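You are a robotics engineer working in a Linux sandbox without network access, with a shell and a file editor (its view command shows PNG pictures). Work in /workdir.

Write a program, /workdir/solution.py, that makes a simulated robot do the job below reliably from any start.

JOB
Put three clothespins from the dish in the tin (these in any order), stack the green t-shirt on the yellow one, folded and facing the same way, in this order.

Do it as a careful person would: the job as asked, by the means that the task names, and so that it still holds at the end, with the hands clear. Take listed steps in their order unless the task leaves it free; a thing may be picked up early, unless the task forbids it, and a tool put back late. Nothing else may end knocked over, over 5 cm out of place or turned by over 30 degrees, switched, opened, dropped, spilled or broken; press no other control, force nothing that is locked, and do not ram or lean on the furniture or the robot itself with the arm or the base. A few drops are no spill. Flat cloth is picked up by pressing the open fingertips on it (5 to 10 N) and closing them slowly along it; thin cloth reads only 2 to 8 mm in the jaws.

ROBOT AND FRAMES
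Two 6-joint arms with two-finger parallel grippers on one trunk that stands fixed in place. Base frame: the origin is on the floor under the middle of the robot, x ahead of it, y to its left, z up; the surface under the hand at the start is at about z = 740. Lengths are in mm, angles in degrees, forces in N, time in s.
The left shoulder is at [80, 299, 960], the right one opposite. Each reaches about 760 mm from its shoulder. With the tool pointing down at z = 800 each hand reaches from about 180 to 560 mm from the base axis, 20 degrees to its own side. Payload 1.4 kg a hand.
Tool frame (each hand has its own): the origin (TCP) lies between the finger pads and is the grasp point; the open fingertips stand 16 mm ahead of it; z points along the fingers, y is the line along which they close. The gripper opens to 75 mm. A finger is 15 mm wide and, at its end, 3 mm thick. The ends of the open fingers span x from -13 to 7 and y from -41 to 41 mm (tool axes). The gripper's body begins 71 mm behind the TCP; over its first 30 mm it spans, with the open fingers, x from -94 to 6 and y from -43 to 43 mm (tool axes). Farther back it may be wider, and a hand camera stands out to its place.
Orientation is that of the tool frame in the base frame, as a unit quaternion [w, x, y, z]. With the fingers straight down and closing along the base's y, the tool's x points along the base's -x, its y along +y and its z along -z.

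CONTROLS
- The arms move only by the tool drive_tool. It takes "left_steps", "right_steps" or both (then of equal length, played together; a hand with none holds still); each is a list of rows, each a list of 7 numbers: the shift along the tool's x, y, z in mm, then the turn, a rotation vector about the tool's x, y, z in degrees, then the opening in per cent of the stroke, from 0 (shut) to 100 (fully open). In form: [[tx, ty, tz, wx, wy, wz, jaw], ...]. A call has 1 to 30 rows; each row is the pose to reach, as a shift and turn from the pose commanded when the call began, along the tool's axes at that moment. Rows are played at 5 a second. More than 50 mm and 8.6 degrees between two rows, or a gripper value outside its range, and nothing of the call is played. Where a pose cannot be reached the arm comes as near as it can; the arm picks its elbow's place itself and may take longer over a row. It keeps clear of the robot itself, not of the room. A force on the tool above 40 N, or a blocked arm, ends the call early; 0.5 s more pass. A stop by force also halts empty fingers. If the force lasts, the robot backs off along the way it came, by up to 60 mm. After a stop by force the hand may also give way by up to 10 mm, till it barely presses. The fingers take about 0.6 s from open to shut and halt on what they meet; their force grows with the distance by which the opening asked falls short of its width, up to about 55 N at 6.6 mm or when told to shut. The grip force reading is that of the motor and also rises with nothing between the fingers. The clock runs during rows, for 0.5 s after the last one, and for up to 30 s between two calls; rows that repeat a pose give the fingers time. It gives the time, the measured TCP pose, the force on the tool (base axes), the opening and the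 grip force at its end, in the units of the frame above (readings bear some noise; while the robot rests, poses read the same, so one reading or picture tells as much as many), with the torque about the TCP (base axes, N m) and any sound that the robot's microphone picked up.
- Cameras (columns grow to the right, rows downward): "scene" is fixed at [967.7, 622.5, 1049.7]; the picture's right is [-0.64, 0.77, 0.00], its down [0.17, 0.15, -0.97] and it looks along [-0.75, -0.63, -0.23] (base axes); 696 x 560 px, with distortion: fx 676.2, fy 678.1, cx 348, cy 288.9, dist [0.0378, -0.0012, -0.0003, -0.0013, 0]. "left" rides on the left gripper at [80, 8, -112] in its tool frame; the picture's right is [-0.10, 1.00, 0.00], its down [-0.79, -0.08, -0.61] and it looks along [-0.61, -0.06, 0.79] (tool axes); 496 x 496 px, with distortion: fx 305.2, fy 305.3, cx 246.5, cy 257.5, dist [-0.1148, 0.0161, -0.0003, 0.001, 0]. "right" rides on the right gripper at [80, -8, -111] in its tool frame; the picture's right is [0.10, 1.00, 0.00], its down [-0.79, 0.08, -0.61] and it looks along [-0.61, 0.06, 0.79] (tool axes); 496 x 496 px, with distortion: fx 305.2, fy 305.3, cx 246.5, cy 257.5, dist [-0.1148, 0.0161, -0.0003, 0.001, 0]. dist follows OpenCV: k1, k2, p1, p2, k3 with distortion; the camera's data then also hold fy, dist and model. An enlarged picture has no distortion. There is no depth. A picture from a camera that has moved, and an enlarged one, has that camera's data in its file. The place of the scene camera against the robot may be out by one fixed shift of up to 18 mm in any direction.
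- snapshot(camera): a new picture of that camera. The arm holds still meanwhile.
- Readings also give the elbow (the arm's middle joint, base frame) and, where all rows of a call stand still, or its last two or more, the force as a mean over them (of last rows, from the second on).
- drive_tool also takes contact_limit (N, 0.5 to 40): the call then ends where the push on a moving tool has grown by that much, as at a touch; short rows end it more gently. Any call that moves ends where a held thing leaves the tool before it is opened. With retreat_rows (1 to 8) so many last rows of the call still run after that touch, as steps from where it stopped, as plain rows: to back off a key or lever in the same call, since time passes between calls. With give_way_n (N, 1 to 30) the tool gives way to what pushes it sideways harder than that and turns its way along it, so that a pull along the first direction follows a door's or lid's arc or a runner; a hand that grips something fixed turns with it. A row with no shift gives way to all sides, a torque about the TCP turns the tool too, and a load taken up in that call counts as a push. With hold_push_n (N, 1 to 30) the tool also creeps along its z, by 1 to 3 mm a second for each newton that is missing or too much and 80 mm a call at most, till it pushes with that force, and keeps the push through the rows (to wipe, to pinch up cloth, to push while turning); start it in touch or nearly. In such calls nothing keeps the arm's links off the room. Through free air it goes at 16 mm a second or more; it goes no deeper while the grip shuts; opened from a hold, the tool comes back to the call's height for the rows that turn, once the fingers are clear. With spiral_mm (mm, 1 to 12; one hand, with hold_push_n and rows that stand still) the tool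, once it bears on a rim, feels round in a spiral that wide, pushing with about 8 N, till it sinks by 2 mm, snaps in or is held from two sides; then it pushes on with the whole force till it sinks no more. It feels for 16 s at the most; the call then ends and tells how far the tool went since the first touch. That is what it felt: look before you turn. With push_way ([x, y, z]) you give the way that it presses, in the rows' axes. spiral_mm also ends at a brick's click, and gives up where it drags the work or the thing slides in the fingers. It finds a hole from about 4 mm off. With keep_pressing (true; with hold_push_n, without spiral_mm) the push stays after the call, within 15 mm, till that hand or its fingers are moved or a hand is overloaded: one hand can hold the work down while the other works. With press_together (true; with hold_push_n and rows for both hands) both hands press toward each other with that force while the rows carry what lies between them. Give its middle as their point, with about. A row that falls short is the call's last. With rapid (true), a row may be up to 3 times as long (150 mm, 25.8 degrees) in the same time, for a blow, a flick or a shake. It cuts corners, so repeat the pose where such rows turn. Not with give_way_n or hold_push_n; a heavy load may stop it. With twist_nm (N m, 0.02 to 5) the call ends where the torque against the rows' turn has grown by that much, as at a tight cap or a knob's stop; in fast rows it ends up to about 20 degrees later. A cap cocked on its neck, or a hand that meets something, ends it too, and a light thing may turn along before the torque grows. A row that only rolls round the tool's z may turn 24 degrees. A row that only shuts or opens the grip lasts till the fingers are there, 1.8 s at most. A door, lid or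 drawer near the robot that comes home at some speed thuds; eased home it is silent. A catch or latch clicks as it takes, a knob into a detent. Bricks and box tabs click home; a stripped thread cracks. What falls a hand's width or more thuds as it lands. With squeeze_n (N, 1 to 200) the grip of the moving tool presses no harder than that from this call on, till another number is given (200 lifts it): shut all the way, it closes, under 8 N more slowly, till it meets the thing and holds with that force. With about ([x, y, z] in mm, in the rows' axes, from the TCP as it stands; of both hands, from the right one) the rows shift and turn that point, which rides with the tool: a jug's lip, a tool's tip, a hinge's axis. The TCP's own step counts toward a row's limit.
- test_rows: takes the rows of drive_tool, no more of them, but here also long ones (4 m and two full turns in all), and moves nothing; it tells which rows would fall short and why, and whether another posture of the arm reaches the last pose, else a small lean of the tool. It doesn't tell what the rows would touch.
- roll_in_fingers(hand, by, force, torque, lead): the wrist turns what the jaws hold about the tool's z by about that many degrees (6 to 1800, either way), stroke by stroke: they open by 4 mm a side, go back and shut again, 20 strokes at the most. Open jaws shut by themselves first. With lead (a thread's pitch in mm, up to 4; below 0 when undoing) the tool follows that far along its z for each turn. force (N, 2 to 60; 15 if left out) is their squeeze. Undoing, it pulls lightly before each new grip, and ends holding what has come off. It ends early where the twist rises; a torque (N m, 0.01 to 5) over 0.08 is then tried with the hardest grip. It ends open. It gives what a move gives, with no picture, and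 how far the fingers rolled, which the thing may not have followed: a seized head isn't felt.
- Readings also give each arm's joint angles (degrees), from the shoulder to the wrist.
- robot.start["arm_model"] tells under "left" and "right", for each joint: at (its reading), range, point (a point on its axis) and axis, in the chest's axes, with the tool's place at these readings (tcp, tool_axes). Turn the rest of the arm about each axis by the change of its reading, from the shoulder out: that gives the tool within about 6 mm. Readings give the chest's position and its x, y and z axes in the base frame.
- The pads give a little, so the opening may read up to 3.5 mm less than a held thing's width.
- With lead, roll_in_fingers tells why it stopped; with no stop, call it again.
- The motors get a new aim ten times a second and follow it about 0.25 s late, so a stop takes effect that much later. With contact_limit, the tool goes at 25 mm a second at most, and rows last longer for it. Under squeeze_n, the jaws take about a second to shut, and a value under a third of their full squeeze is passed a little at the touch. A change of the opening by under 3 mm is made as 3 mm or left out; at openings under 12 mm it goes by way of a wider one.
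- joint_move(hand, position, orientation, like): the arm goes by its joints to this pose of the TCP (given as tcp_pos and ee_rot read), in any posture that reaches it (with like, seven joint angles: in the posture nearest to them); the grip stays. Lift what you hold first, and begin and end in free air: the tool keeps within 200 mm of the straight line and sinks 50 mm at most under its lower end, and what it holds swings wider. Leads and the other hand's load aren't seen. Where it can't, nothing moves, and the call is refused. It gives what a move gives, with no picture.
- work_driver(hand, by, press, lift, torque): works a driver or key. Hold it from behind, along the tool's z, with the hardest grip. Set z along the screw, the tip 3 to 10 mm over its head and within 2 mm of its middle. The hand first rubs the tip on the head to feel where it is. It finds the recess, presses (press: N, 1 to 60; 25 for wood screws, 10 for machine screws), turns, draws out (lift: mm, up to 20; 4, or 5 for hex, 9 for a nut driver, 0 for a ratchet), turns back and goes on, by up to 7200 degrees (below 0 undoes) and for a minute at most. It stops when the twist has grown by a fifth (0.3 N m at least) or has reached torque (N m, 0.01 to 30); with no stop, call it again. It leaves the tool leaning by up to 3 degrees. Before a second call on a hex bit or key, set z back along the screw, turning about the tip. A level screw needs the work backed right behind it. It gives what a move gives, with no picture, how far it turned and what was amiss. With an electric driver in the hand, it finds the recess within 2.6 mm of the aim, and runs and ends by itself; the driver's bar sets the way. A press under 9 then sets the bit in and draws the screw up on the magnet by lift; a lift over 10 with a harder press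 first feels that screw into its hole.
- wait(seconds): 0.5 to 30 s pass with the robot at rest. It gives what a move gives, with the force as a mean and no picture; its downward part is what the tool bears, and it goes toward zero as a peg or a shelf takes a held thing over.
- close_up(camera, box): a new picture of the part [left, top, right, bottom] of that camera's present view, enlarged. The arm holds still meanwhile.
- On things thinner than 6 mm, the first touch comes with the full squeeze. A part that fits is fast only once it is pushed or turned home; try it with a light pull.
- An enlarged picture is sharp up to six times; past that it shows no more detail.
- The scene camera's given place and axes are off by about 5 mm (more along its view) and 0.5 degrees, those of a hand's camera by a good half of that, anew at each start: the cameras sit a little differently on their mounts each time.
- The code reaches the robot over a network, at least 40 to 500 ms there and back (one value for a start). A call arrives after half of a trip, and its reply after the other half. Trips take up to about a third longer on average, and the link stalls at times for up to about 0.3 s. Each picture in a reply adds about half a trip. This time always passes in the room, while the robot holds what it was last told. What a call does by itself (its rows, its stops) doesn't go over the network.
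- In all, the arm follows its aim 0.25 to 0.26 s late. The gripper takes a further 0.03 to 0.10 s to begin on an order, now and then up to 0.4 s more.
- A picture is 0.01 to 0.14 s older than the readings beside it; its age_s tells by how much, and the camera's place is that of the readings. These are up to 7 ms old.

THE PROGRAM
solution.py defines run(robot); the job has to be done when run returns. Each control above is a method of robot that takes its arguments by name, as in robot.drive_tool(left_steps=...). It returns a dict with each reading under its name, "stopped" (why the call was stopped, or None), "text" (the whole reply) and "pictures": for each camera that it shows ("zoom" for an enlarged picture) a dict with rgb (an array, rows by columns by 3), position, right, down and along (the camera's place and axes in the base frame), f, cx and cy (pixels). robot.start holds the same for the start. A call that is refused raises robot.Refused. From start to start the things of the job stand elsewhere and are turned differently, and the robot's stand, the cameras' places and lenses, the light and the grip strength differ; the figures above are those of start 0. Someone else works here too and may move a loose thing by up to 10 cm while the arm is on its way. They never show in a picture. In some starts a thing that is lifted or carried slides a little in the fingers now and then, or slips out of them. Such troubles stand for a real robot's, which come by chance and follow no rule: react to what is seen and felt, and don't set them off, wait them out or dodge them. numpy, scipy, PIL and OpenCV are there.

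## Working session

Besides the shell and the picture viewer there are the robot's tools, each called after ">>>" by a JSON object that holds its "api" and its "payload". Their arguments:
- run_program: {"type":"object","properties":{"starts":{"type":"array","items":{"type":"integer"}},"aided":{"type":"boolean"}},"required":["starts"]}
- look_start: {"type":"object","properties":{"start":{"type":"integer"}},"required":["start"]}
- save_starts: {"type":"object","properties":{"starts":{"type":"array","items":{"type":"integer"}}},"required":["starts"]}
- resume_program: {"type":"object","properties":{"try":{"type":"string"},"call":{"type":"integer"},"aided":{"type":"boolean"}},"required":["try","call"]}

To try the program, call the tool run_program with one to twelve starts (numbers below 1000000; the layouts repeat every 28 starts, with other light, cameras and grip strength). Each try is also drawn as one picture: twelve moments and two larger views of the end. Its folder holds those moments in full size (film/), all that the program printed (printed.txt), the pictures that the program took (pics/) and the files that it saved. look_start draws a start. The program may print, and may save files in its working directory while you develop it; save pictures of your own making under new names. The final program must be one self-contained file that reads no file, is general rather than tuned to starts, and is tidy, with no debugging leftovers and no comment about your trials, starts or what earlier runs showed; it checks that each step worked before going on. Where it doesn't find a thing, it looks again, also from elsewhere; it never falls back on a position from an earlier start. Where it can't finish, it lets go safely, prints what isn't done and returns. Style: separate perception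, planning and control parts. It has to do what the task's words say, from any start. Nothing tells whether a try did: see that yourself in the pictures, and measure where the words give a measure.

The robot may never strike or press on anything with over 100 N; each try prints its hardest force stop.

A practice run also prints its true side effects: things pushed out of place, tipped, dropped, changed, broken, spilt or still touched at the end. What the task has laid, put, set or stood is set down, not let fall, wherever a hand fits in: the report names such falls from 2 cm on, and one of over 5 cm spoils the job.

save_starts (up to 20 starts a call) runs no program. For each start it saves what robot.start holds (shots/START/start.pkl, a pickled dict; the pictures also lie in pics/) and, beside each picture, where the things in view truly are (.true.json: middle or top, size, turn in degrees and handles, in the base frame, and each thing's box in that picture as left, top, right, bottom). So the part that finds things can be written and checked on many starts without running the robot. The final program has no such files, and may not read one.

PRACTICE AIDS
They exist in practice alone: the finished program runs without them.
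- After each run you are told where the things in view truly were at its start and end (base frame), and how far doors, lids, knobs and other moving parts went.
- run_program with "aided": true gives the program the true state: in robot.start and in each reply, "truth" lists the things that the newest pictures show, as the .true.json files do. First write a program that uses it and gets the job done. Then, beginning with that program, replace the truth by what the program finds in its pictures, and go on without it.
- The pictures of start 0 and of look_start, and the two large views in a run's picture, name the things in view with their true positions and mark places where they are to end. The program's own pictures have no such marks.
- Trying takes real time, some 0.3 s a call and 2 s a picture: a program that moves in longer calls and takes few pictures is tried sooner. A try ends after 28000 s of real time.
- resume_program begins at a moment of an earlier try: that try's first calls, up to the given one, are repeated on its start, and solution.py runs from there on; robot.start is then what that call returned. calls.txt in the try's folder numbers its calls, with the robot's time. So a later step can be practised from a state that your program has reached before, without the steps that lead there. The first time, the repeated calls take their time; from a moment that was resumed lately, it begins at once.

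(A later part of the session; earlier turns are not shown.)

```bash
cd /workdir && cat src/00_head.py src/10_geom.py src/20_view.py
```

```text
"""Puts three clothespins in the tin, then spreads, folds and stacks the green t-shirt.

Parts: geometry, perception, planning, control, and the job's steps.
Lengths are in mm and angles in degrees, in the robot's base frame.
"""
from collections import namedtuple
from itertools import permutations, product

import cv2
import numpy as np
from scipy.ndimage import map_coordinates
from scipy.optimize import least_squares
from scipy.spatial.transform import Rotation

HANDS = ("left", "right")
OTHER = {"left": "right", "right": "left"}
SIDE = {"left": 1.0, "right": -1.0}
TABLE_Z = 740.0
TIP_AHEAD = 16.0        # fingertips ahead of the TCP
STROKE = 75.0           # widest opening of a gripper
UP = np.array([0.0, 0.0, 1.0])

Step = namedtuple("Step", "point axes opening")


class Failure(Exception):
    """A step that could not be done."""


# ----------------------------------------------------------------------------
# Geometry
# ----------------------------------------------------------------------------

JOINT_LIMITS = np.array([[-145, 170], [-85, 115], [5, 172], [-86, 86], [5, 175], [-115, 115]])
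UPPER_ARM, FOREARM, FOREARM_BEND = 264.0, 252.2, 13.76
WRIST, HAND_LENGTH, HAND_OFFSET = 74.0, 166.3, 44.0
LONGEST_REACH = 506.0   # shoulder to wrist
CAMERA = np.array([80.0, 0.0, -112.0])
TRUNK_FRONT, TRUNK_TOP = 197.0, 886.0   # a hand camera keeps ahead of the one or above the other


def turn(axis, angle):
    c, s = np.cos(np.radians(angle)), np.sin(np.radians(angle))
    if axis == "y":
        return np.array([[c, 0, s], [0, 1, 0], [-s, 0, c]])
    return np.array([[c, -s, 0], [s, c, 0], [0, 0, 1]])


def twist(vector):
    return cv2.Rodrigues(np.radians(np.asarray(vector, float)))[0]


def twist_between(axes, other):
    """The rotation vector, in the first axes, that turns them into the other."""
    return Rotation.from_matrix(axes.T @ other).as_rotvec(degrees=True)


def unit(v):
    v = np.asarray(v, float)
    return v / max(np.linalg.norm(v), 1e-9)


def heading(angle):
    return np.array([np.cos(np.radians(angle)), np.sin(np.radians(angle))])


def angle_of(v):
    return float(np.degrees(np.arctan2(v[1], v[0])))


def normal_of(v):
    """The vector turned a quarter turn to the left."""
    return np.array([-v[1], v[0]])


def wrap(angle, period=360.0):
    return (angle + period / 2) % period - period / 2


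def at_height(xy, z):
    return np.array([xy[0], xy[1], z], float)


class Box(namedtuple("Box", "middle yaw size top")):
    """A thing that stands on the table; its first side lies along yaw."""

    def axes(self):
        return np.array([heading(self.yaw), heading(self.yaw + 90)])

    def place(self, along, across):
        return self.middle + np.array([along, across]) @ self.axes()

    def local(self, points):
        return (np.asarray(points)[..., :2] - self.middle) @ self.axes().T

    def corners(self):
        return self.middle + np.array([[1, 1], [-1, 1], [-1, -1], [1, -1]]) * self.size / 2 @ self.axes()

    def distance(self, points):
        return np.linalg.norm(np.maximum(np.abs(self.local(points)) - np.array(self.size) / 2, 0), axis=-1)


def arm_base(hand):
    return np.array([60.0, 300.0 * SIDE[hand]])


def bearing(hand, point):
    return angle_of(np.asarray(point)[:2] - arm_base(hand))


def tool_axes(toward, lean=0.0, yaw=None):
    """Fingers down, leaning toward one direction; the camera looks toward yaw."""
    roll = 0.0 if yaw is None else toward - yaw
    return turn("z", toward) @ turn("y", -lean) @ np.diag([-1.0, 1.0, -1.0]) @ turn("z", roll)


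def joint_angles(hand, point, axes):
    """The six joint angles of a tool pose, or None beyond the arm's reach."""
    wrist = point - HAND_LENGTH * axes[:, 2] - HAND_OFFSET * axes[:, 0]
    offset = wrist[:2] - arm_base(hand)
    swing = angle_of(offset)
    local = turn("z", -swing) @ axes
    yaw = np.degrees(np.arcsin(np.clip(local[1, 2], -1, 1)))
    pitch = np.degrees(np.arctan2(-local[2, 2], local[0, 2]))
    out, up = np.array([np.linalg.norm(offset) - 20, wrist[2] - 960]) - WRIST * heading(-pitch)
    span = np.hypot(out, up)
    if not 60 < span < LONGEST_REACH:
        return None
    bend = np.arccos((span ** 2 - UPPER_ARM ** 2 - FOREARM ** 2) / (2 * UPPER_ARM * FOREARM))
    shoulder = np.degrees(np.arctan2(out, up) - np.arctan2(
        FOREARM * np.sin(bend), UPPER_ARM + FOREARM * np.cos(bend)))
    elbow = np.degrees(bend) + FOREARM_BEND
    rest = (turn("y", pitch) @ turn("z", yaw)).T @ local
    roll = np.degrees(np.arctan2(rest[2, 1], rest[1, 1]))
    side = SIDE[hand]
    return np.array([-side * swing, shoulder, elbow, pitch - shoulder - elbow + 90,
                     90 + side * yaw, -side * roll])


def clear_of_trunk(point, axes, margin=0.0):
    camera = point + axes @ CAMERA
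    return camera[0] > TRUNK_FRONT + margin or camera[2] > TRUNK_TOP + margin


def reachable(hand, point, axes, margin=0.0):
    q = joint_angles(hand, point, axes)
    return q is not None and clear_of_trunk(point, axes, margin) and bool(
        np.all((q > JOINT_LIMITS[:, 0] + margin) & (q < JOINT_LIMITS[:, 1] - margin)))


def within_reach(hand, point, axes, swings=(0, -15, 15, -30, 30, -50, 50)):
    """The tool axes, leaned and rolled, and at worst swung round, just enough for the arm to reach the point."""
    toward = bearing(hand, point)
    for swing, lean in product(swings, sorted(range(-60, 126, 2), key=lambda lean: max(lean, -4 * lean))):
        leaned = turn("z", toward) @ turn("y", -lean) @ turn("z", SIDE[hand] * swing - toward) @ axes
        q = joint_angles(hand, point, leaned)
        if q is not None:
            excess = q[-1] - np.clip(q[-1], *(JOINT_LIMITS[-1] + [1, -1]))
            leaned = leaned @ turn("z", SIDE[hand] * excess)
            if reachable(hand, point, leaned):
                return leaned
    raise Failure(f"the {hand} arm does not reach {np.round(point)}")


def tilt_and_roll(hand, start, goal):
    """The tilt about x and y, then the roll, from one step to another, the way round that the wrist can go."""
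    local = start.axes.T @ goal.axes
    tilt = unit(np.cross(UP, local[:, 2])) * np.degrees(np.arccos(np.clip(local[2, 2], -1, 1)))
    roll = angle_of((twist(tilt).T @ local)[:, 0])
    joints = [joint_angles(hand, step.point, step.axes) for step in (start, goal)]
    if all(q is not None for q in joints):
        by_wrist = SIDE[hand] * (joints[0][-1] - joints[1][-1])
        roll = by_wrist + wrap(roll - by_wrist)
    return tilt + roll * UP


# ----------------------------------------------------------------------------
# Perception: pictures, colours and the cameras' true aim
# ----------------------------------------------------------------------------

def gripper_parts(opening):
    """Corner points of the two fingers and of the gripper's body, in the tool's axes."""
    parts = [np.array([[x, y, z] for x in (-94, 6) for y in (-52, 52) for z in (-66, -110)], float)]
    for side in (-1, 1):
        inner = side * opening / 2
        parts.append(np.array([[x, inner + side * y, z] for z, xs, thickness in
                               ((TIP_AHEAD, (-13, 7), 3), (-71, (-60, 8), 21))
                               for x in xs for y in (0, thickness)]))
    return parts


class View:
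    """One picture of a hand camera, with the tool pose at which it was taken."""

    def __init__(self, hand, picture, point, axes, joints, opening):
        self.hand, self.rgb = hand, picture["rgb"]
        self.point, self.axes, self.joints = point, axes, joints
        self.read_position = np.array(picture["position"], float)
        self.read_frame = np.column_stack([picture["right"], picture["down"], picture["along"]])
        self.position, self.frame = self.read_position, self.read_frame
        self.focal = np.array([picture["f"], picture.get("fy", picture["f"])])
        self.centre = np.array([picture["cx"], picture["cy"]])
        self.distortion = np.array(picture.get("dist", np.zeros(5)), float)
        self.clear = self._clear_of_gripper(opening)
        self.table_colour = self._colours = None

    def _clear_of_gripper(self, opening):
        clear = np.ones(self.rgb.shape[:2], np.uint8)
        for part in gripper_parts(opening):
            corners = self.pixels(part @ self.axes.T + self.point).round().astype(np.int32)
            cv2.fillConvexPoly(clear, cv2.convexHull(corners), 0)
        clear = cv2.erode(clear, disc(8))
        clear[:2] = clear[-2:] = 0
        clear[:, :2] = clear[:, -2:] = 0
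        return clear > 0

    def aim(self, error, slack=None):
        """Corrects the camera's pose for the wrist's pitch, yaw and roll error and its mount."""
        before_roll = self.axes @ turn("z", SIDE[self.hand] * self.joints[-1])
        shift = twist(before_roll @ (error[:3] if slack is None else error[:3] + slack))
        self.frame = shift @ self.read_frame
        self.position = self.point + shift @ (self.read_position - self.point + self.axes @ error[3:6])
        return self

    def rays(self, pixels):
        matrix = np.array([[self.focal[0], 0, self.centre[0]], [0, self.focal[1], self.centre[1]], [0, 0, 1]])
        flat = cv2.undistortPoints(np.float64(pixels).reshape(-1, 1, 2), matrix, self.distortion)
        return np.column_stack([flat.reshape(-1, 2), np.ones(len(flat))])

    def hit(self, rays, z):
        """Where rays (camera axes) meet a level plane."""
        way = rays @ self.frame.T
        return self.position[:2] + way[:, :2] * ((z - self.position[2]) / np.minimum(way[:, 2], -0.02))[:, None]

    def pixels(self, points):
        local = (points - self.position) @ self.frame
        flat = local[..., :2] / np.maximum(local[..., 2:], 1.0)
        radius = np.minimum((flat ** 2).sum(-1, keepdims=True), 3.0)
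        return flat * (1 + self.distortion[0] * radius + self.distortion[1] * radius ** 2) * self.focal + self.centre

    def find_table_colour(self):
        smooth = self.rgb.astype(np.float32) + 4
        red, blue = np.log(smooth[..., 0] / smooth[..., 1]), np.log(smooth[..., 2] / smooth[..., 1])
        wood = self.clear & (red > -0.02) & (red < 0.36) & (blue < -0.12) & (blue > -0.58)
        if wood.sum() < 500:
            return np.array([190.0, 168.0, 125.0])
        wood &= smooth[..., 1] > 0.8 * np.percentile(smooth[wood, 1], 85)
        return np.median(smooth[wood], axis=0)

    def colours(self):
        """Redness, blueness and brightness of each pixel, measured against the table top."""
        if self._colours is None:
            if self.table_colour is None:
                self.table_colour = self.find_table_colour()
            shade = (cv2.GaussianBlur(self.rgb.astype(np.float32), (0, 0), 0.8) + 4) / self.table_colour
            self._colours = np.log(shade[..., 0] / shade[..., 1]), np.log(shade[..., 2] / shade[..., 1]), shade[..., 1]
        return self._colours

    def mask(self, colour):
        red, blue, light = self.colours()
        found = {
            "green": lambda: (red < -0.24) & (blue < 0.12),
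            "red": lambda: red > 0.5,
            "blue": lambda: (red < -0.2) & (blue > 0.22) & (light > 0.33),
            "yellow": lambda: (blue < -0.3) & (red > -0.1) & (red < 0.12 - 0.12 * blue) & (light > 0.4),
            "grey": lambda: (red > -0.19) & (red < 0.03) & (blue > 0.085) & (light > 0.4),
            "wood": lambda: (np.abs(red) < 0.12) & (blue > -0.25) & (blue < 0.13) & (light > 0.45),
        }[colour]()
        return found & self.clear


def sample(view, image, points):
    """The values that a picture or mask has where the view shows some points; 0 outside of it."""
    pixels = np.round(view.pixels(points)).astype(int)
    inside = np.all((pixels >= 0) & (pixels < image.shape[::-1]), axis=-1)
    inside &= (points - view.position) @ view.frame[:, 2] > 30
    pixels = pixels * inside[..., None]
    return image[pixels[..., 1], pixels[..., 0]] * inside


def blobs(mask, least_area=20):
    """The connected parts of a mask, largest first."""
    count, labels, stats, _ = cv2.connectedComponentsWithStats(mask.astype(np.uint8))
    order = sorted(range(1, count), key=lambda k: -stats[k, cv2.CC_STAT_AREA])
    return [labels == k for k in order if stats[k, cv2.CC_STAT_AREA] >= least_area]


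def disc(radius):
    size = 2 * int(round(radius)) + 1
    return cv2.getStructuringElement(cv2.MORPH_ELLIPSE, (size, size))


def grown(mask, radius):
    return cv2.dilate(mask.astype(np.uint8), disc(radius)) > 0


def shrunk(mask, radius):
    return cv2.erode(mask.astype(np.uint8), disc(radius)) > 0


def outline_of(mask):
    contours, _ = cv2.findContours(mask.astype(np.uint8), cv2.RETR_EXTERNAL, cv2.CHAIN_APPROX_NONE)
    return max(contours, key=cv2.contourArea)[:, 0]


def filled(mask):
    result = np.zeros(mask.shape, np.uint8)
    contours, _ = cv2.findContours(mask.astype(np.uint8), cv2.RETR_EXTERNAL, cv2.CHAIN_APPROX_NONE)
    cv2.drawContours(result, contours, -1, 1, -1)
    return result > 0


def shirt_masks(view):
    """The green shirt with its print, and the print alone, in a picture."""
    green = view.mask("green")
    cloth = sum(blobs(grown(shrunk(green, 1), 1), 60), np.zeros(green.shape, int)) > 0
    beside, emblem = grown(cloth, 3), np.zeros(green.shape, bool)
    for blob in blobs(view.mask("red"), 12):
        rim = grown(blob, 2) & ~blob & view.clear
        if beside[rim].mean() > 0.35:
            emblem |= blob
    return filled(shrunk(grown(cloth | emblem, 2), 2)), emblem


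def shirt_rim(view):
    """The shirt in a picture, and the pixels of its outline that are not cut by the gripper or the picture's border."""
    cloth = shirt_masks(view)[0]
    return cloth, cloth & ~shrunk(cloth, 1) & ~grown(~view.clear, 4)


class Outline:
    """The shirt's outline in one view, as rays and as a map of the distance from it."""

    def __init__(self, view):
        cloth, rim = shirt_rim(view)
        rows, columns = np.nonzero(rim)
        self.view, self.inner = view, shrunk(view.clear, 18)
        self.rays = view.rays(np.column_stack([columns, rows])[::13]) if len(rows) > 100 else np.zeros((0, 3))
        distance = cv2.distanceTransform(np.uint8(~rim), cv2.DIST_L2, 5).clip(0, 200)
        self.depth = cv2.GaussianBlur(np.where(cloth, distance, -distance), (0, 0), 1.5).astype(float)

    def points(self, z):
        return np.column_stack([self.view.hit(self.rays, z), np.full(len(self.rays), z)])

    def distances(self, points):
        return map_coordinates(self.depth, self.view.pixels(points).T[::-1], order=1, mode="nearest")


COMPASS = np.array([heading(a) for a in range(0, 360, 15)])
LANDMARKS = {"blue": (TABLE_Z + 2, TABLE_Z + 8), "yellow": (TABLE_Z + 28, TABLE_Z + 38)}
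TABLE_DEPTH = 830.0
EDGE_BANDS = {"near": (120.0, 400.0), "far": (680.0, 1500.0)}


class Sighting:
    """The outline of the dish (blue) or of the pile's top shirt (yellow) in one view."""

    def __init__(self, view, colour, mask):
        self.view, self.colour = view, colour
        hidden = grown(~view.clear | view.mask("green"), 4)
        hull = cv2.convexHull(outline_of(mask))[:, 0]
        self.rays = view.rays(hull)
        free = ~hidden[hull[:, 1], hull[:, 0]]
        valid = free[(view.hit(self.rays, LANDMARKS[colour][1]) @ COMPASS.T).argmax(0)]
        self.valid = valid[:12] & valid[12:]

    def extents(self):
        """How far the thing reaches in each compass direction."""
        return np.min([(self.view.hit(self.rays, z) @ COMPASS.T).max(0) for z in LANDMARKS[self.colour]], axis=0)

    def middles(self):
        extents = self.extents()
        return (extents[:12] - extents[12:]) / 2

    def widths(self):
        extents = self.extents()
        return extents[:12] + extents[12:]


def sight(view, colour):
    """The dish or the yellow shirt in a view, told by colour and size."""
    mask = view.mask(colour)
    if colour == "blue":
        mask = (mask | (view.mask("red") & grown(mask, 6))) & ~grown(shrunk(view.mask("yellow"), 2), 25)
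        mask = shrunk(grown(mask, 2), 2)
    for blob in blobs(grown(shrunk(mask, 1), 1), 300)[:3]:
        flat = view.hit(view.rays(outline_of(blob)), LANDMARKS[colour][1])
        area, middle = cv2.contourArea(flat.astype(np.float32)), flat.mean(0)
        least, most = (7000, 30000) if colour == "blue" else (14000, 70000)
        if least < area < most and 250 < middle[0] < 800:
            return Sighting(view, colour, blob)
    return None


def table_edges(view):
    """Rays to the table's near and far edge, as far as the view shows them."""
    wood = view.mask("wood")
    rim = np.zeros(wood.shape, np.uint8)
    for blob in blobs(grown(shrunk(wood, 2), 2), 1500):
        cv2.polylines(rim, [outline_of(blob)], True, 1)
    rim[grown(~view.clear, 3)] = 0
    rows, columns = np.nonzero(rim)
    if len(rows) < 50:
        return {}
    rays = view.rays(np.column_stack([columns, rows]))
    flat = view.hit(rays, TABLE_Z)
    rng, edges = np.random.default_rng(0), {}
    for name, (least, most) in EDGE_BANDS.items():
        band = np.flatnonzero((flat[:, 0] > least) & (flat[:, 0] < most))
        if len(band) < 80:
            continue
        first, second = rng.choice(band, (2, 300))
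        run = flat[first] - flat[second]
        lengthwise = (np.abs(run[:, 1]) > 120) & (np.abs(run[:, 0]) < 0.3 * np.abs(run[:, 1]))
        if not lengthwise.any():
            continue
        planes = np.cross(rays[first], rays[second])[lengthwise]
        planes /= np.linalg.norm(planes, axis=1, keepdims=True)
        offsets = planes @ rays.T * view.focal[0]
        beyond = np.minimum((offsets > 4).mean(1), (offsets < -4).mean(1))
        support = (np.abs(offsets[:, band]) < 1.0) & (beyond < 0.04)[:, None]
        best = band[support[support.sum(1).argmax()]]
        if len(best) >= 80:
            best = best[np.argsort(flat[best, 1])]
            edges[name] = np.array([rays[part].mean(0) for part in np.array_split(best, 6)])
    return edges


class Calibration:
    """What is wrong with the hand cameras' read poses, found from the table's edges, dish and pile."""

    ERROR_SPREAD = np.array([4.0, 4.0, 4.0, 2.5, 2.5, 2.5])
    SLACK = 0.3
    BY_POSTURE = np.array([0.9, 1.5, 0.9])

    def __init__(self, views):
        self.error = {hand: np.zeros(6) for hand in HANDS}
        self.table = None       # near edge, far edge and turn
        self.sightings = [s for view in views for s in (sight(view, "blue"), sight(view, "yellow")) if s is not None]
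        self.table_colour = {hand: np.median([v.table_colour for v in views if v.hand == hand], axis=0) for hand in HANDS}
        self._drop_partly_hidden()
        edges = [table_edges(view) for view in views]

        def misfit(x, scale):
            self.error = {"left": x[:6] * self.ERROR_SPREAD, "right": x[6:12] * self.ERROR_SPREAD}
            near = 260 + 100 * x[12]
            self.table = np.array([near, near + TABLE_DEPTH + 5 * x[13], 6 * x[14]])
            parts = []
            for k, view in enumerate(views):
                view.aim(self.error[view.hand], x[15 + 3 * k:18 + 3 * k] * self.SLACK)
                parts.append(self._edge_misfit(view, edges[k]))
            for colour in LANDMARKS:
                group = [s for s in self.sightings if s.colour == colour]
                if len(group) > 1:
                    middles, valid = np.array([s.middles() for s in group]), np.array([s.valid for s in group])
                    mean = (middles * valid).sum(0) / np.maximum(valid.sum(0), 1)
                    parts.append((middles - mean)[valid] / 2.0)
            return np.concatenate([soft(np.concatenate(parts), scale), x])

        x = np.zeros(15 + 3 * len(views))
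        for scale in (20.0, 4.0, 1.5):
            x = least_squares(misfit, x, args=(scale,), max_nfev=8).x
        self.residual = float(np.median(np.abs(misfit(x, 1.5)[:-len(x)])))

    def _drop_partly_hidden(self):
        for colour in LANDMARKS:
            group = [s for s in self.sightings if s.colour == colour]
            if len(group) > 2:
                widths = np.ma.array([s.widths() for s in group], mask=[~s.valid for s in group])
                usual = np.ma.median(widths, axis=0).filled(1.0)
                for s in group:
                    s.valid &= np.abs(s.widths() / usual - 1) < 0.15

    def _edge_misfit(self, view, edges):
        """How far, in half pixels, the seen edges lie from the table's."""
        parts = [np.zeros(0)]
        for name, rays in edges.items():
            anchor = np.array([self.table[0 if name == "near" else 1], 0.0, TABLE_Z])
            plane = unit(np.cross(anchor - view.position, np.append(heading(90 + self.table[2]), 0.0)))
            parts.append(rays @ view.frame.T @ plane * view.focal[0] * 2)
        return np.concatenate(parts)

    def _known_edges(self, view):
        """The edges that a view shows about where the table's are; the basket's rim may look like one."""
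        return {name: rays for name, rays in table_edges(view).items()
                if np.abs(self._edge_misfit(view, {name: rays})).mean() < 50}

    def apply(self, view):
        """Aims a new view and tells it the table's colour."""
        view.table_colour = self.table_colour[view.hand]
        return view.aim(self.error[view.hand])

    def refine(self, views, z=TABLE_Z):
        """Aims views of the table, each corrected by the table's edges and by the shirt's outline in the others."""
        edges = [self._known_edges(self.apply(view)) for view in views]
        pairs = list(permutations([Outline(view) for view in views], 2)) if len(views) > 1 else []

        def misfit(x, scale, shared):
            for view, slack in zip(views, x.reshape(-1, 3)):
                view.aim(self.error[view.hand], slack * self.BY_POSTURE)
            parts = [self._edge_misfit(view, seen) / 2 for view, seen in zip(views, edges)]
            parts += [other.distances(one.points(z)[seen]) / 8 for (one, other), seen in zip(pairs, shared)]
            return np.concatenate([soft(np.concatenate(parts), scale), x])

        x = np.zeros(3 * len(views))
        for scale in (5.0, 1.0):
            shared = [sample(other.view, other.inner, one.points(z)) for one, other in pairs]
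            x = least_squares(misfit, x, args=(scale, shared), max_nfev=8).x
            misfit(x, scale, shared)
        return views

    def near_edge(self, y):
        return self.table[0] - y * np.tan(np.radians(self.table[2]))


def soft(residuals, scale):
    """Residuals whose squares grow only slowly past scale, so that outliers count little."""
    return np.sign(residuals) * scale * np.sqrt(np.log1p((residuals / scale) ** 2))
```

```bash
cd /workdir && cat src/50_control.py src/55_skills.py
```

```text
# ----------------------------------------------------------------------------
# Control
# ----------------------------------------------------------------------------

STILL = 3   # rows of rest before a picture


class Arms:
    """Moves the hands along routes of steps and keeps the newest readings."""

    ROW_SHIFT, ROW_TURN, MOST_ROWS, ROWS_A_SECOND = 49.0, 8.4, 30, 5

    def __init__(self, robot):
        self.robot, self.readings = robot, robot.start
        self.aim = {hand: Step(*self.pose(hand), self.opening(hand)) for hand in HANDS}
        self.mount = {hand: self._camera_in_tool(hand, robot.start["pictures"][hand]) for hand in HANDS}
        self.swaying = set()    # hands that were seen to be slow in coming to rest
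        self.stopped = set()    # hands whose aim is known only roughly since a stop

    def pose(self, hand):
        w, x, y, z = self.readings[hand + "_ee_rot"]
        return np.array(self.readings[hand + "_tcp_pos"], float), Rotation.from_quat([x, y, z, w]).as_matrix()

    def point(self, hand):
        return self.pose(hand)[0]

    def opening(self, hand):
        return float(self.readings[hand + "_grip_width"])

    def _camera_in_tool(self, hand, picture):
        point, axes = self.pose(hand)
        return (np.array(picture["position"], float) - point) @ axes

    def view(self, hand):
        """A picture of a hand's camera, taken when that arm has come to rest."""
        if hand in self.swaying:
            self.readings = self.robot.wait(seconds=0.8)
        picture = self.robot.snapshot(camera=hand)["pictures"][hand]
        if hand not in self.swaying and np.linalg.norm(self._camera_in_tool(hand, picture) - self.mount[hand]) > 1.4:
            self.swaying.add(hand)
            return self.view(hand)
        if hand in self.stopped and self.aim[hand].opening > 0:
            self.stopped.remove(hand)
            self.aim[hand] = Step(*self.pose(hand), self.aim[hand].opening)
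        return View(hand, picture, *self.pose(hand), self.readings[hand + "_joint angles"], self.opening(hand))

    def step(self, hand, shift=(0, 0, 0), opening=None):
        """The hand's present aim, shifted or with another opening."""
        aim = self.aim[hand]
        return Step(aim.point + shift, aim.axes, aim.opening if opening is None else opening)

    def move(self, routes, speed=240.0, rest=0, **options):
        """Follows a route of steps with each hand, in time with one another."""
        rows = [{hand: self.aim[hand] for hand in routes}]
        for leg in zip(*routes.values()):
            goals = {hand: self._settled(hand, step) for hand, step in zip(routes, leg)}
            for row in self._between(rows[-1], goals, min(speed / self.ROWS_A_SECOND, self.ROW_SHIFT)):
                row = {hand: self._settled(hand, step) for hand, step in row.items()}
                rows += self._between(rows[-1], row, self.ROW_SHIFT)
        rows = rows[1:] + rows[-1:] * rest
        for first in range(0, len(rows), self.MOST_ROWS):
            self._play(rows[first:first + self.MOST_ROWS], options)

    @staticmethod
    def _settled(hand, step):
        return step._replace(axes=within_reach(hand, step.point, step.axes))

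    def _between(self, starts, goals, stride):
        turns = {hand: tilt_and_roll(hand, starts[hand], goals[hand]) for hand in goals}
        count = int(np.ceil(max(max(np.linalg.norm(goals[hand].point - starts[hand].point) / stride,
                                    np.linalg.norm(turns[hand]) / self.ROW_TURN, 1.0) for hand in goals) - 1e-6))
        return [{hand: Step(start.point + share * (goals[hand].point - start.point),
                            start.axes @ twist(share * turns[hand] * [1, 1, 0]) @ turn("z", share * turns[hand][2]),
                            start.opening + share * (goals[hand].opening - start.opening))
                 for hand, start in starts.items()} for share in np.arange(1, count + 1) / count]

    def _play(self, rows, options):
        steps = {}
        for hand in rows[0]:
            aim = self.aim[hand]
            steps[hand + "_steps"] = [
                [*((row[hand].point - aim.point) @ aim.axes).tolist(), *twist_between(aim.axes, row[hand].axes).tolist(),
                 float(np.clip(100 * row[hand].opening / STROKE, 0, 100))] for row in rows]
        self.readings = self.robot.drive_tool(**steps, **options)
        trouble = self.readings["stopped"] or next((key for key in self.readings if "out of reach" in key), None)
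        if not trouble:
            self.aim.update(rows[-1])
            return
        for hand in HANDS:
            shut = self.aim[hand].opening == 0 and self.opening(hand) < 26
            self.aim[hand] = Step(*self.pose(hand), 0.0 if shut else self.opening(hand))
        self.stopped.update(HANDS)
        raise Failure(f"a move was stopped: {trouble}")


class Worker:
    """The skills that the job is made of: looking, pinching, carrying and laying cloth."""

    LEAST_CLOTH, FIRM_CLOTH = 0.8, 1.6      # the thinnest grip that holds cloth, and that holds it well

    def __init__(self, robot):
        self.arms = Arms(robot)
        self.troubles = (Failure, robot.Refused)
        self.scene = None

    # Looking

    def survey(self):
        """Looks over the table with both hands, from more places if something is not found."""
        views = [self.arms.view(hand) for hand in HANDS]
        for viewpoints in (FIRST_VIEWPOINTS, MORE_VIEWPOINTS):
            for pair in viewpoints:
                self.arms.move({hand: [looking(hand, *pose)] for hand, pose in zip(HANDS, pair)}, rest=STILL)
                views += [self.arms.view(hand) for hand in HANDS]
            self.scene = Scene(views)
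            if not self.scene.missing():
                return
        raise Failure("not found: " + ", ".join(self.scene.missing()))

    def view(self, hand):
        return self.scene.calibration.apply(self.arms.view(hand))

    def view_from(self, hand, point, lean=0.0, yaw=None):
        self.arms.move({hand: [looking(hand, point, lean, yaw)]}, rest=STILL)
        return self.scene.calibration.refine([self.arms.view(hand)])[0]

    def look_at_shirt(self, z=TABLE_Z + 5):
        """The shirt's silhouette, from over the lane and, where part of it is out of view, from further aside."""
        views = []
        for apart in (135, 300):
            for x, height, lean in ((290, 1060, 8), (480, 1050, 22)):
                self.arms.move({hand: [looking(hand, (x, self.scene.lane_middle() + SIDE[hand] * apart, height), lean, 0)]
                                for hand in HANDS}, rest=STILL)
                views += [self.arms.view(hand) for hand in HANDS]
            shirt = find_shirt(self.scene.calibration.refine(views, z), z)
            if shirt is not None and not (grown(shirt.mask, 3) & shirt.unseen).any():
                break
        if shirt is None:
            raise Failure("the green t-shirt is not to be seen")
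        return shirt

    # Moving

    def level(self, hand, step):
        """The step to command so that the tool is truly turned as the step says."""
        joints = joint_angles(hand, step.point, step.axes)
        if joints is None:
            return step
        error = step.axes @ turn("z", SIDE[hand] * joints[-1]) @ self.scene.calibration.error[hand][:3]
        return step._replace(axes=twist(error).T @ step.axes)

    def aside(self, hand):
        return looking(hand, (300, SIDE[hand] * max(SIDE[hand] * self.scene.lane_middle() + 400, 385), 1000))

    def make_room(self, working):
        for hand in HANDS:
            if hand not in working and np.linalg.norm(self.arms.aim[hand].point - self.aside(hand).point) > 5:
                self.arms.move({hand: [self.aside(hand)]})

    def holders(self):
        return [hand for hand in HANDS if self.arms.aim[hand].opening == 0 and self.arms.opening(hand) > self.LEAST_CLOTH]

    def carry(self, routes, **options):
        """Moves, and makes sure that nothing has slipped out of a hand."""
        before = self.holders()
        self.arms.move(routes, **options)
        if set(before) - set(self.holders()):
            raise Failure("the t-shirt slipped out of a hand")

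    def carry_both(self, pairs, **options):
        self.carry({hand: [pair[hand] for pair in pairs] for hand in HANDS}, **options)

    def set_down(self, pairs, speed):
        """Carries the cloth down with both hands; to meet something just short of the end is no trouble."""
        try:
            self.carry_both(pairs, speed=speed)
        except Failure:
            if any(np.linalg.norm(self.arms.point(hand) - step.point) > 25 for hand, step in pairs[-1].items()):
                raise

    def shut(self, routes):
        """Plays closing rows; cloth that gives way in the jaws may stop them, and then they are finished."""
        try:
            self.arms.move(routes)
        except Failure:
            self.arms.move({hand: [self.arms.step(hand, UP * dz, 0.0) for dz in (-3, 0, -3, 0)] for hand in routes})

    # Cloth on the table

    def pinch(self, wishes, shirt, thickness=4.0):
        """Pinches up the cloth with each hand, aimed by a look from close above, and gives the places.

        A hand that catches too little cloth tries once more, further in and lower.
        """
        pinches = {hand: plan_pinch(hand, wish, self.scene) for hand, wish in wishes.items()}
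        if None in pinches.values():
            raise Failure("a hand does not reach its place on the t-shirt")
        self.make_room(wishes)
        empty = list(wishes)
        for further, heights, enough in ((0, (115, HOVER), self.FIRM_CLOTH), (12, (HOVER,), self.LEAST_CLOTH)):
            goals = {}
            self.arms.move({hand: [hovering(self.level(hand, pinches[hand].step), height) for height in heights]
                            for hand in empty}, rest=STILL)
            for hand in empty:
                wish = wishes[hand]
                *shift, sag = shirt.shift_in(self.view(hand), wish.start, wish.z + thickness)
                wish = wish._replace(start=wish.start + shift + wish.inward * further)
                pinches[hand] = plan_pinch(hand, wish, self.scene) or pinches[hand]
                goals[hand] = shifted(self.level(hand, pinches[hand].step), UP * (0 if further else max(0.8 * sag - 4, 0)))
            self.press_and_close(goals, further / 4)
            empty = [hand for hand in empty if hand not in self.holders() or self.arms.opening(hand) < enough]
            if not empty and set(wishes) <= set(self.holders()):
                return {hand: pinch.spot for hand, pinch in pinches.items()}
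        raise Failure("a pinch caught no cloth")

    def press_and_close(self, goals, harder):
        """Presses the open fingertips on the cloth and closes them along it; a stretched arm is softer and is aimed deeper."""
        arms, routes = self.arms, {}
        depth = {hand: np.interp(np.linalg.norm(goal.point[:2] - arm_base(hand)), (230, 480), (0.5, 5.5)) + harder
                 for hand, goal in goals.items()}
        try:
            arms.move({hand: [shifted(goal, UP * height) for height in (42, 24, 8, -depth[hand])] for hand, goal in goals.items()})
        except Failure:
            if any(arms.point(hand)[2] > goal.point[2] + 20 for hand, goal in goals.items()):
                raise
        for hand, goal in goals.items():
            ease = UP * np.clip(arms.point(hand)[2] - arms.aim[hand].point[2] - max(depth[hand], 3), -4, 20)
            rub = goal.axes[:, 0] * [1.3, 1.3, 0]
            routes[hand] = [arms.step(hand, ease + rub * (-1) ** k, goal.opening * max(1 - k / 3, 0)) for k in range(1, 6)]
            routes[hand].append(arms.step(hand, ease + UP * 12, 0.0))
        self.shut(routes)

    def let_go(self, sweeps, opening=30.0):
        """Opens each hand a little, sweeps it off the cloth and draws it up and back."""
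        arms, routes = self.arms, {}
        for hand, sweep in sweeps.items():
            sweep, back = at_height(sweep, 0), arms.aim[hand].axes[:, 2] * [-1, -1, 0]
            sweep[0] = max(sweep[0], min(TRUNK_FRONT + 35 - arms.aim[hand].point[0], -5))
            routes[hand] = [arms.step(hand, shift, opening) for shift in (
                unit(sweep) * 3, unit(sweep) * 6, sweep * 0.6 + UP, sweep + UP * 2,
                sweep * 1.1 + UP * 32, sweep / 2 + UP * 170 + back * 90)]
        arms.move(routes)

    def fold_over(self, shifts, rise, end, sweep, opening, last_axes=None, last_shift=0.0):
        """Carries the pinched cloth over in an arc, shifts it on the way down, and lets go."""
        routes = {}
        for hand, shift in shifts.items():
            start = self.arms.aim[hand]
            tips = start.point + TIP_AHEAD * start.axes[:, 2]
            turning = np.zeros(3) if last_axes is None else twist_between(start.axes, last_axes[hand])
            routes[hand] = []
            for phase in np.linspace(0, np.pi, 8)[1:]:
                share = (1 - np.cos(phase)) / 4 + phase / np.pi / 2
                height = rise * np.linalg.norm(shift) / 2 * np.sin(phase) + end * share
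                spot = tips[:2] + shift * share + last_shift * share ** 3
                routes[hand].append(tips_at(spot, tips[2] + height, start.axes @ twist(turning * share)))
        self.carry(routes, speed=170)
        self.let_go({hand: unit(shift) * sweep for hand, shift in shifts.items()}, opening)

    def push_pile(self, shift):
        """Slides the pile sideways with the open fingers of the right hand."""
        hand, box = "right", self.scene.pile
        way = box.axes()[1] * np.sign(shift @ box.axes()[1])
        start = box.middle - way * (box.size[1] / 2 + 7)
        stops = (start - way * 35, start + shift)
        poses = (tool_axes(angle_of(-way), lean) for lean in range(-8, 40, 2))
        axes = next((axes for axes in poses if all(is_free(hand, tips_at(stop, TABLE_Z + 8, axes), []) for stop in stops)), None)
        if axes is None:
            raise Failure("the pile is out of reach")

        def at(spot, height):
            return self.level(hand, tips_at(spot, TABLE_Z + height, axes, STROKE))

        self.make_room([hand])
        self.arms.move({hand: [at(stops[0], 190), at(stops[0], 60)]})
        self.arms.move({hand: [at(stops[0], 8), at(start - way * 5, 8), at(stops[1], 8)]}, speed=70, rest=1)
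        self.arms.move({hand: [at(stops[1] - way * 25, 10), at(stops[1] - way * 30, 190)]})
        self.scene.pile = box._replace(middle=box.middle + shift)

    # Cloth in the air

    def abreast(self, middle, z, gap, lean, roll=0.0, yaw=0.0):
        """Steps for both shut hands, side by side; roll turns them toward each other."""
        return {hand: holding(hand, at_height(middle + heading(yaw + 90) * SIDE[hand] * gap / 2, z), lean, SIDE[hand] * roll)
                for hand in HANDS}

    def carry_abreast(self, stations, **options):
        self.carry_both([self.abreast(*station) for station in stations], **options)

    def lift(self, middle, gap):
        """Raises both pinches clear of the table and brings the hands abreast."""
        goals = self.abreast(middle, 1000, gap, 30)
        ways = {hand: at_height(goals[hand].point - self.arms.aim[hand].point, 0) for hand in HANDS}
        self.carry({hand: [self.arms.step(hand, way * 0.03 + UP * 45), self.arms.step(hand, way * 0.3 + UP * 110), goals[hand]]
                    for hand, way in ways.items()})

    def stretch(self, middle, z, gap, lean, roll=0.0):
        """Draws the hands apart till the cloth holds them back; gives the gap at which it is just taut."""
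        while gap < 560:
            self.carry_abreast([(middle, z, gap, lean, roll)])
            reached = self.arms.point("left")[1] - self.arms.point("right")[1]
            if gap - reached > 8.5:
                return reached - min(gap - reached, 16) / 3
            gap += 24
        raise Failure("the t-shirt does not come taut")

    def hanging_spot(self, hand):
        return np.array([450.0, np.clip(self.scene.lane_middle(), -50, 50) + 70 * SIDE[hand]])

    def hang_up(self, hand, wish, shirt):
        """Lifts the shirt by one pinch, with the hand rolled so that the cloth hangs free of it."""
        inward = at_height(shirt.middle - self.pinch({hand: wish}, shirt)[hand], 0)
        roll = np.clip(-angle_of(inward @ self.arms.aim[hand].axes), -108, 108)
        spot, length = self.hanging_spot(hand), 300 if shirt.area < 60000 else 440
        self.carry({hand: [self.arms.step(hand, inward * 0.4 + UP * 150),
                           holding(hand, at_height((shirt.middle + spot) / 2, 850 + length * 0.7), 45, roll / 2),
                           holding(hand, at_height(spot, 980 + length), 80, roll)]})

    def find_lowest(self, holder):
        """Brings the hanging shirt's end before the free hand's camera; gives its height."""
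        hand, spot = OTHER[holder], self.hanging_spot(holder)
        self.carry({hand: [facing(hand, spot, 1000, 330, 65)]}, rest=STILL)
        for _ in range(3):
            low = lowest_height(self.view(hand), self.arms.point(holder))
            if low is not None and low < 1090:
                height = np.clip(low, 915, 1030)
                if height != low:
                    self.carry({holder: [self.arms.step(holder, UP * (height - low))]}, speed=160, rest=2)
                return height
            self.carry({holder: [self.arms.step(holder, -UP * 100)]}, speed=160, rest=3)
        raise Failure("no t-shirt is seen to hang from the hand")

    def take_lowest(self, holder):
        """Takes the hanging shirt's lowest corner with the free hand; gives the distance between the hands."""
        hand, spot, height = OTHER[holder], self.hanging_spot(holder), self.find_lowest(holder)
        for further in (0, 10, 20):
            views = []
            for swing in (-35, 28, 0):
                self.carry({hand: [facing(hand, spot, height, 280, 75, swing)]}, rest=STILL)
                views.append(self.view(hand))
            corner = lowest_corner(views, self.arms.point(holder), height, 24 + further)
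            if corner is None:
                continue
            grip = self.level(hand, Step(corner, tool_axes(bearing(hand, corner), 98), STROKE))
            ahead = grip.axes[:, 2]
            grip = shifted(grip, ahead * further / 2)
            self.carry({hand: [shifted(grip, ahead * -90), shifted(grip, ahead * 4)]}, speed=130, rest=1)
            self.shut({hand: [shifted(grip, ahead * (6, 4)[k % 2], opening) for k, opening in enumerate((50, 25, 0, 0, 0))]})
            if hand in self.holders():
                return np.linalg.norm(self.arms.point(holder) - corner)
            self.carry({hand: [shifted(grip, ahead * distance) for distance in (-4, -10, -100)]})
        raise Failure("the t-shirt's lowest corner was not caught")

    def lay_toward(self, gap, depth, near, far=None, roll=0.0):
        """Sets the hanging shirt's end down at a far spot of the lane and draws the hands toward the robot."""
        right, left = np.add(self.scene.lane(), (40, -55))
        narrow = min(gap, left - right)
        y = np.clip(0 if far is None else far[1], right + narrow / 2, left - narrow / 2)
        far_x, far_y = (near + depth + 20, y) if far is None else far
        stations = [(far_x + 30, depth + 100, 80, 0), (far_x + 25, depth + 45, 75, 0), (far_x, depth, 70, 0),
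                    (near + 110, 145, 30, 0.35), (near + 30, 75, 10, 0.9), (near, 32, 0, 1)]
        self.set_down([self.abreast(np.array([x, far_y + (y - far_y) * done]), TABLE_Z + height, gap + (narrow - gap) * done,
                                    lean, roll * (1 - done / 2)) for x, height, lean, done in stations], 200)
        self.let_go({hand: (-10, 0) for hand in HANDS}, 36.0)

    def lay_away(self, gap, bed):
        """Lowers a shirt that hangs by its hem past the table's near edge and draws it over that edge onto its bed."""
        along, ends = at_height(bed.axes()[0], 0), plan_hem_down(self.scene, bed, gap)
        pairs = [self.abreast(bed.place(ahead, 0), TABLE_Z + height, gap, lean, 0, yaw)
                 for ahead, height, lean, yaw in ((-12, 440, 45, 0), (-12, 330, 35, 0), (110, 270, 35, bed.yaw))]
        pairs += [{hand: shifted(end, UP * above - along * short) for hand, end in ends.items()}
                  for short, above in ((170, 153), (55, 38), (0, 0))]
        self.set_down(pairs, 200)
        self.let_go({hand: along[:2] * 7 for hand in HANDS})

    def recover(self):
        """Frees the hands after a trouble; where setting down fails too, each hand opens and rises by itself."""
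        for _ in range(2):
            try:
                return self.put_down()
            except self.troubles as trouble:
                print(f"Could not set down: {trouble}.")
        for hand in HANDS:
            try:
                self.arms.move({hand: [self.arms.step(hand, UP * 3, 50), self.aside(hand)]}, speed=120)
            except self.troubles as trouble:
                print(f"The {hand} hand is not clear: {trouble}.")

    def put_down(self):
        """Sets down whatever the hands hold, in the lane, and lifts them."""
        arms, holders = self.arms, self.holders()
        for hand in set(HANDS) - set(holders):
            arms.move({hand: [arms.step(hand, UP * 3, 40), arms.step(hand, UP * max(960 - arms.aim[hand].point[2], 6), 40)]})
        if not holders:
            return
        self.make_room(holders)
        if any(arms.aim[hand].point[2] > TABLE_Z + 50 for hand in holders):
            middle = np.array([470.0, self.scene.lane_middle()])
            high = max(1000.0, *(arms.aim[hand].point[2] for hand in holders))
            stations = [self.abreast(middle, z, 200 * (len(holders) - 1), lean) for z, lean in ((high, 50), (TABLE_Z + 80, 10))]
            arms.move({hand: [station[hand] for station in stations] for hand in holders}, speed=180)
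        self.let_go({hand: (-10, 0) for hand in holders}, 50.0)
```

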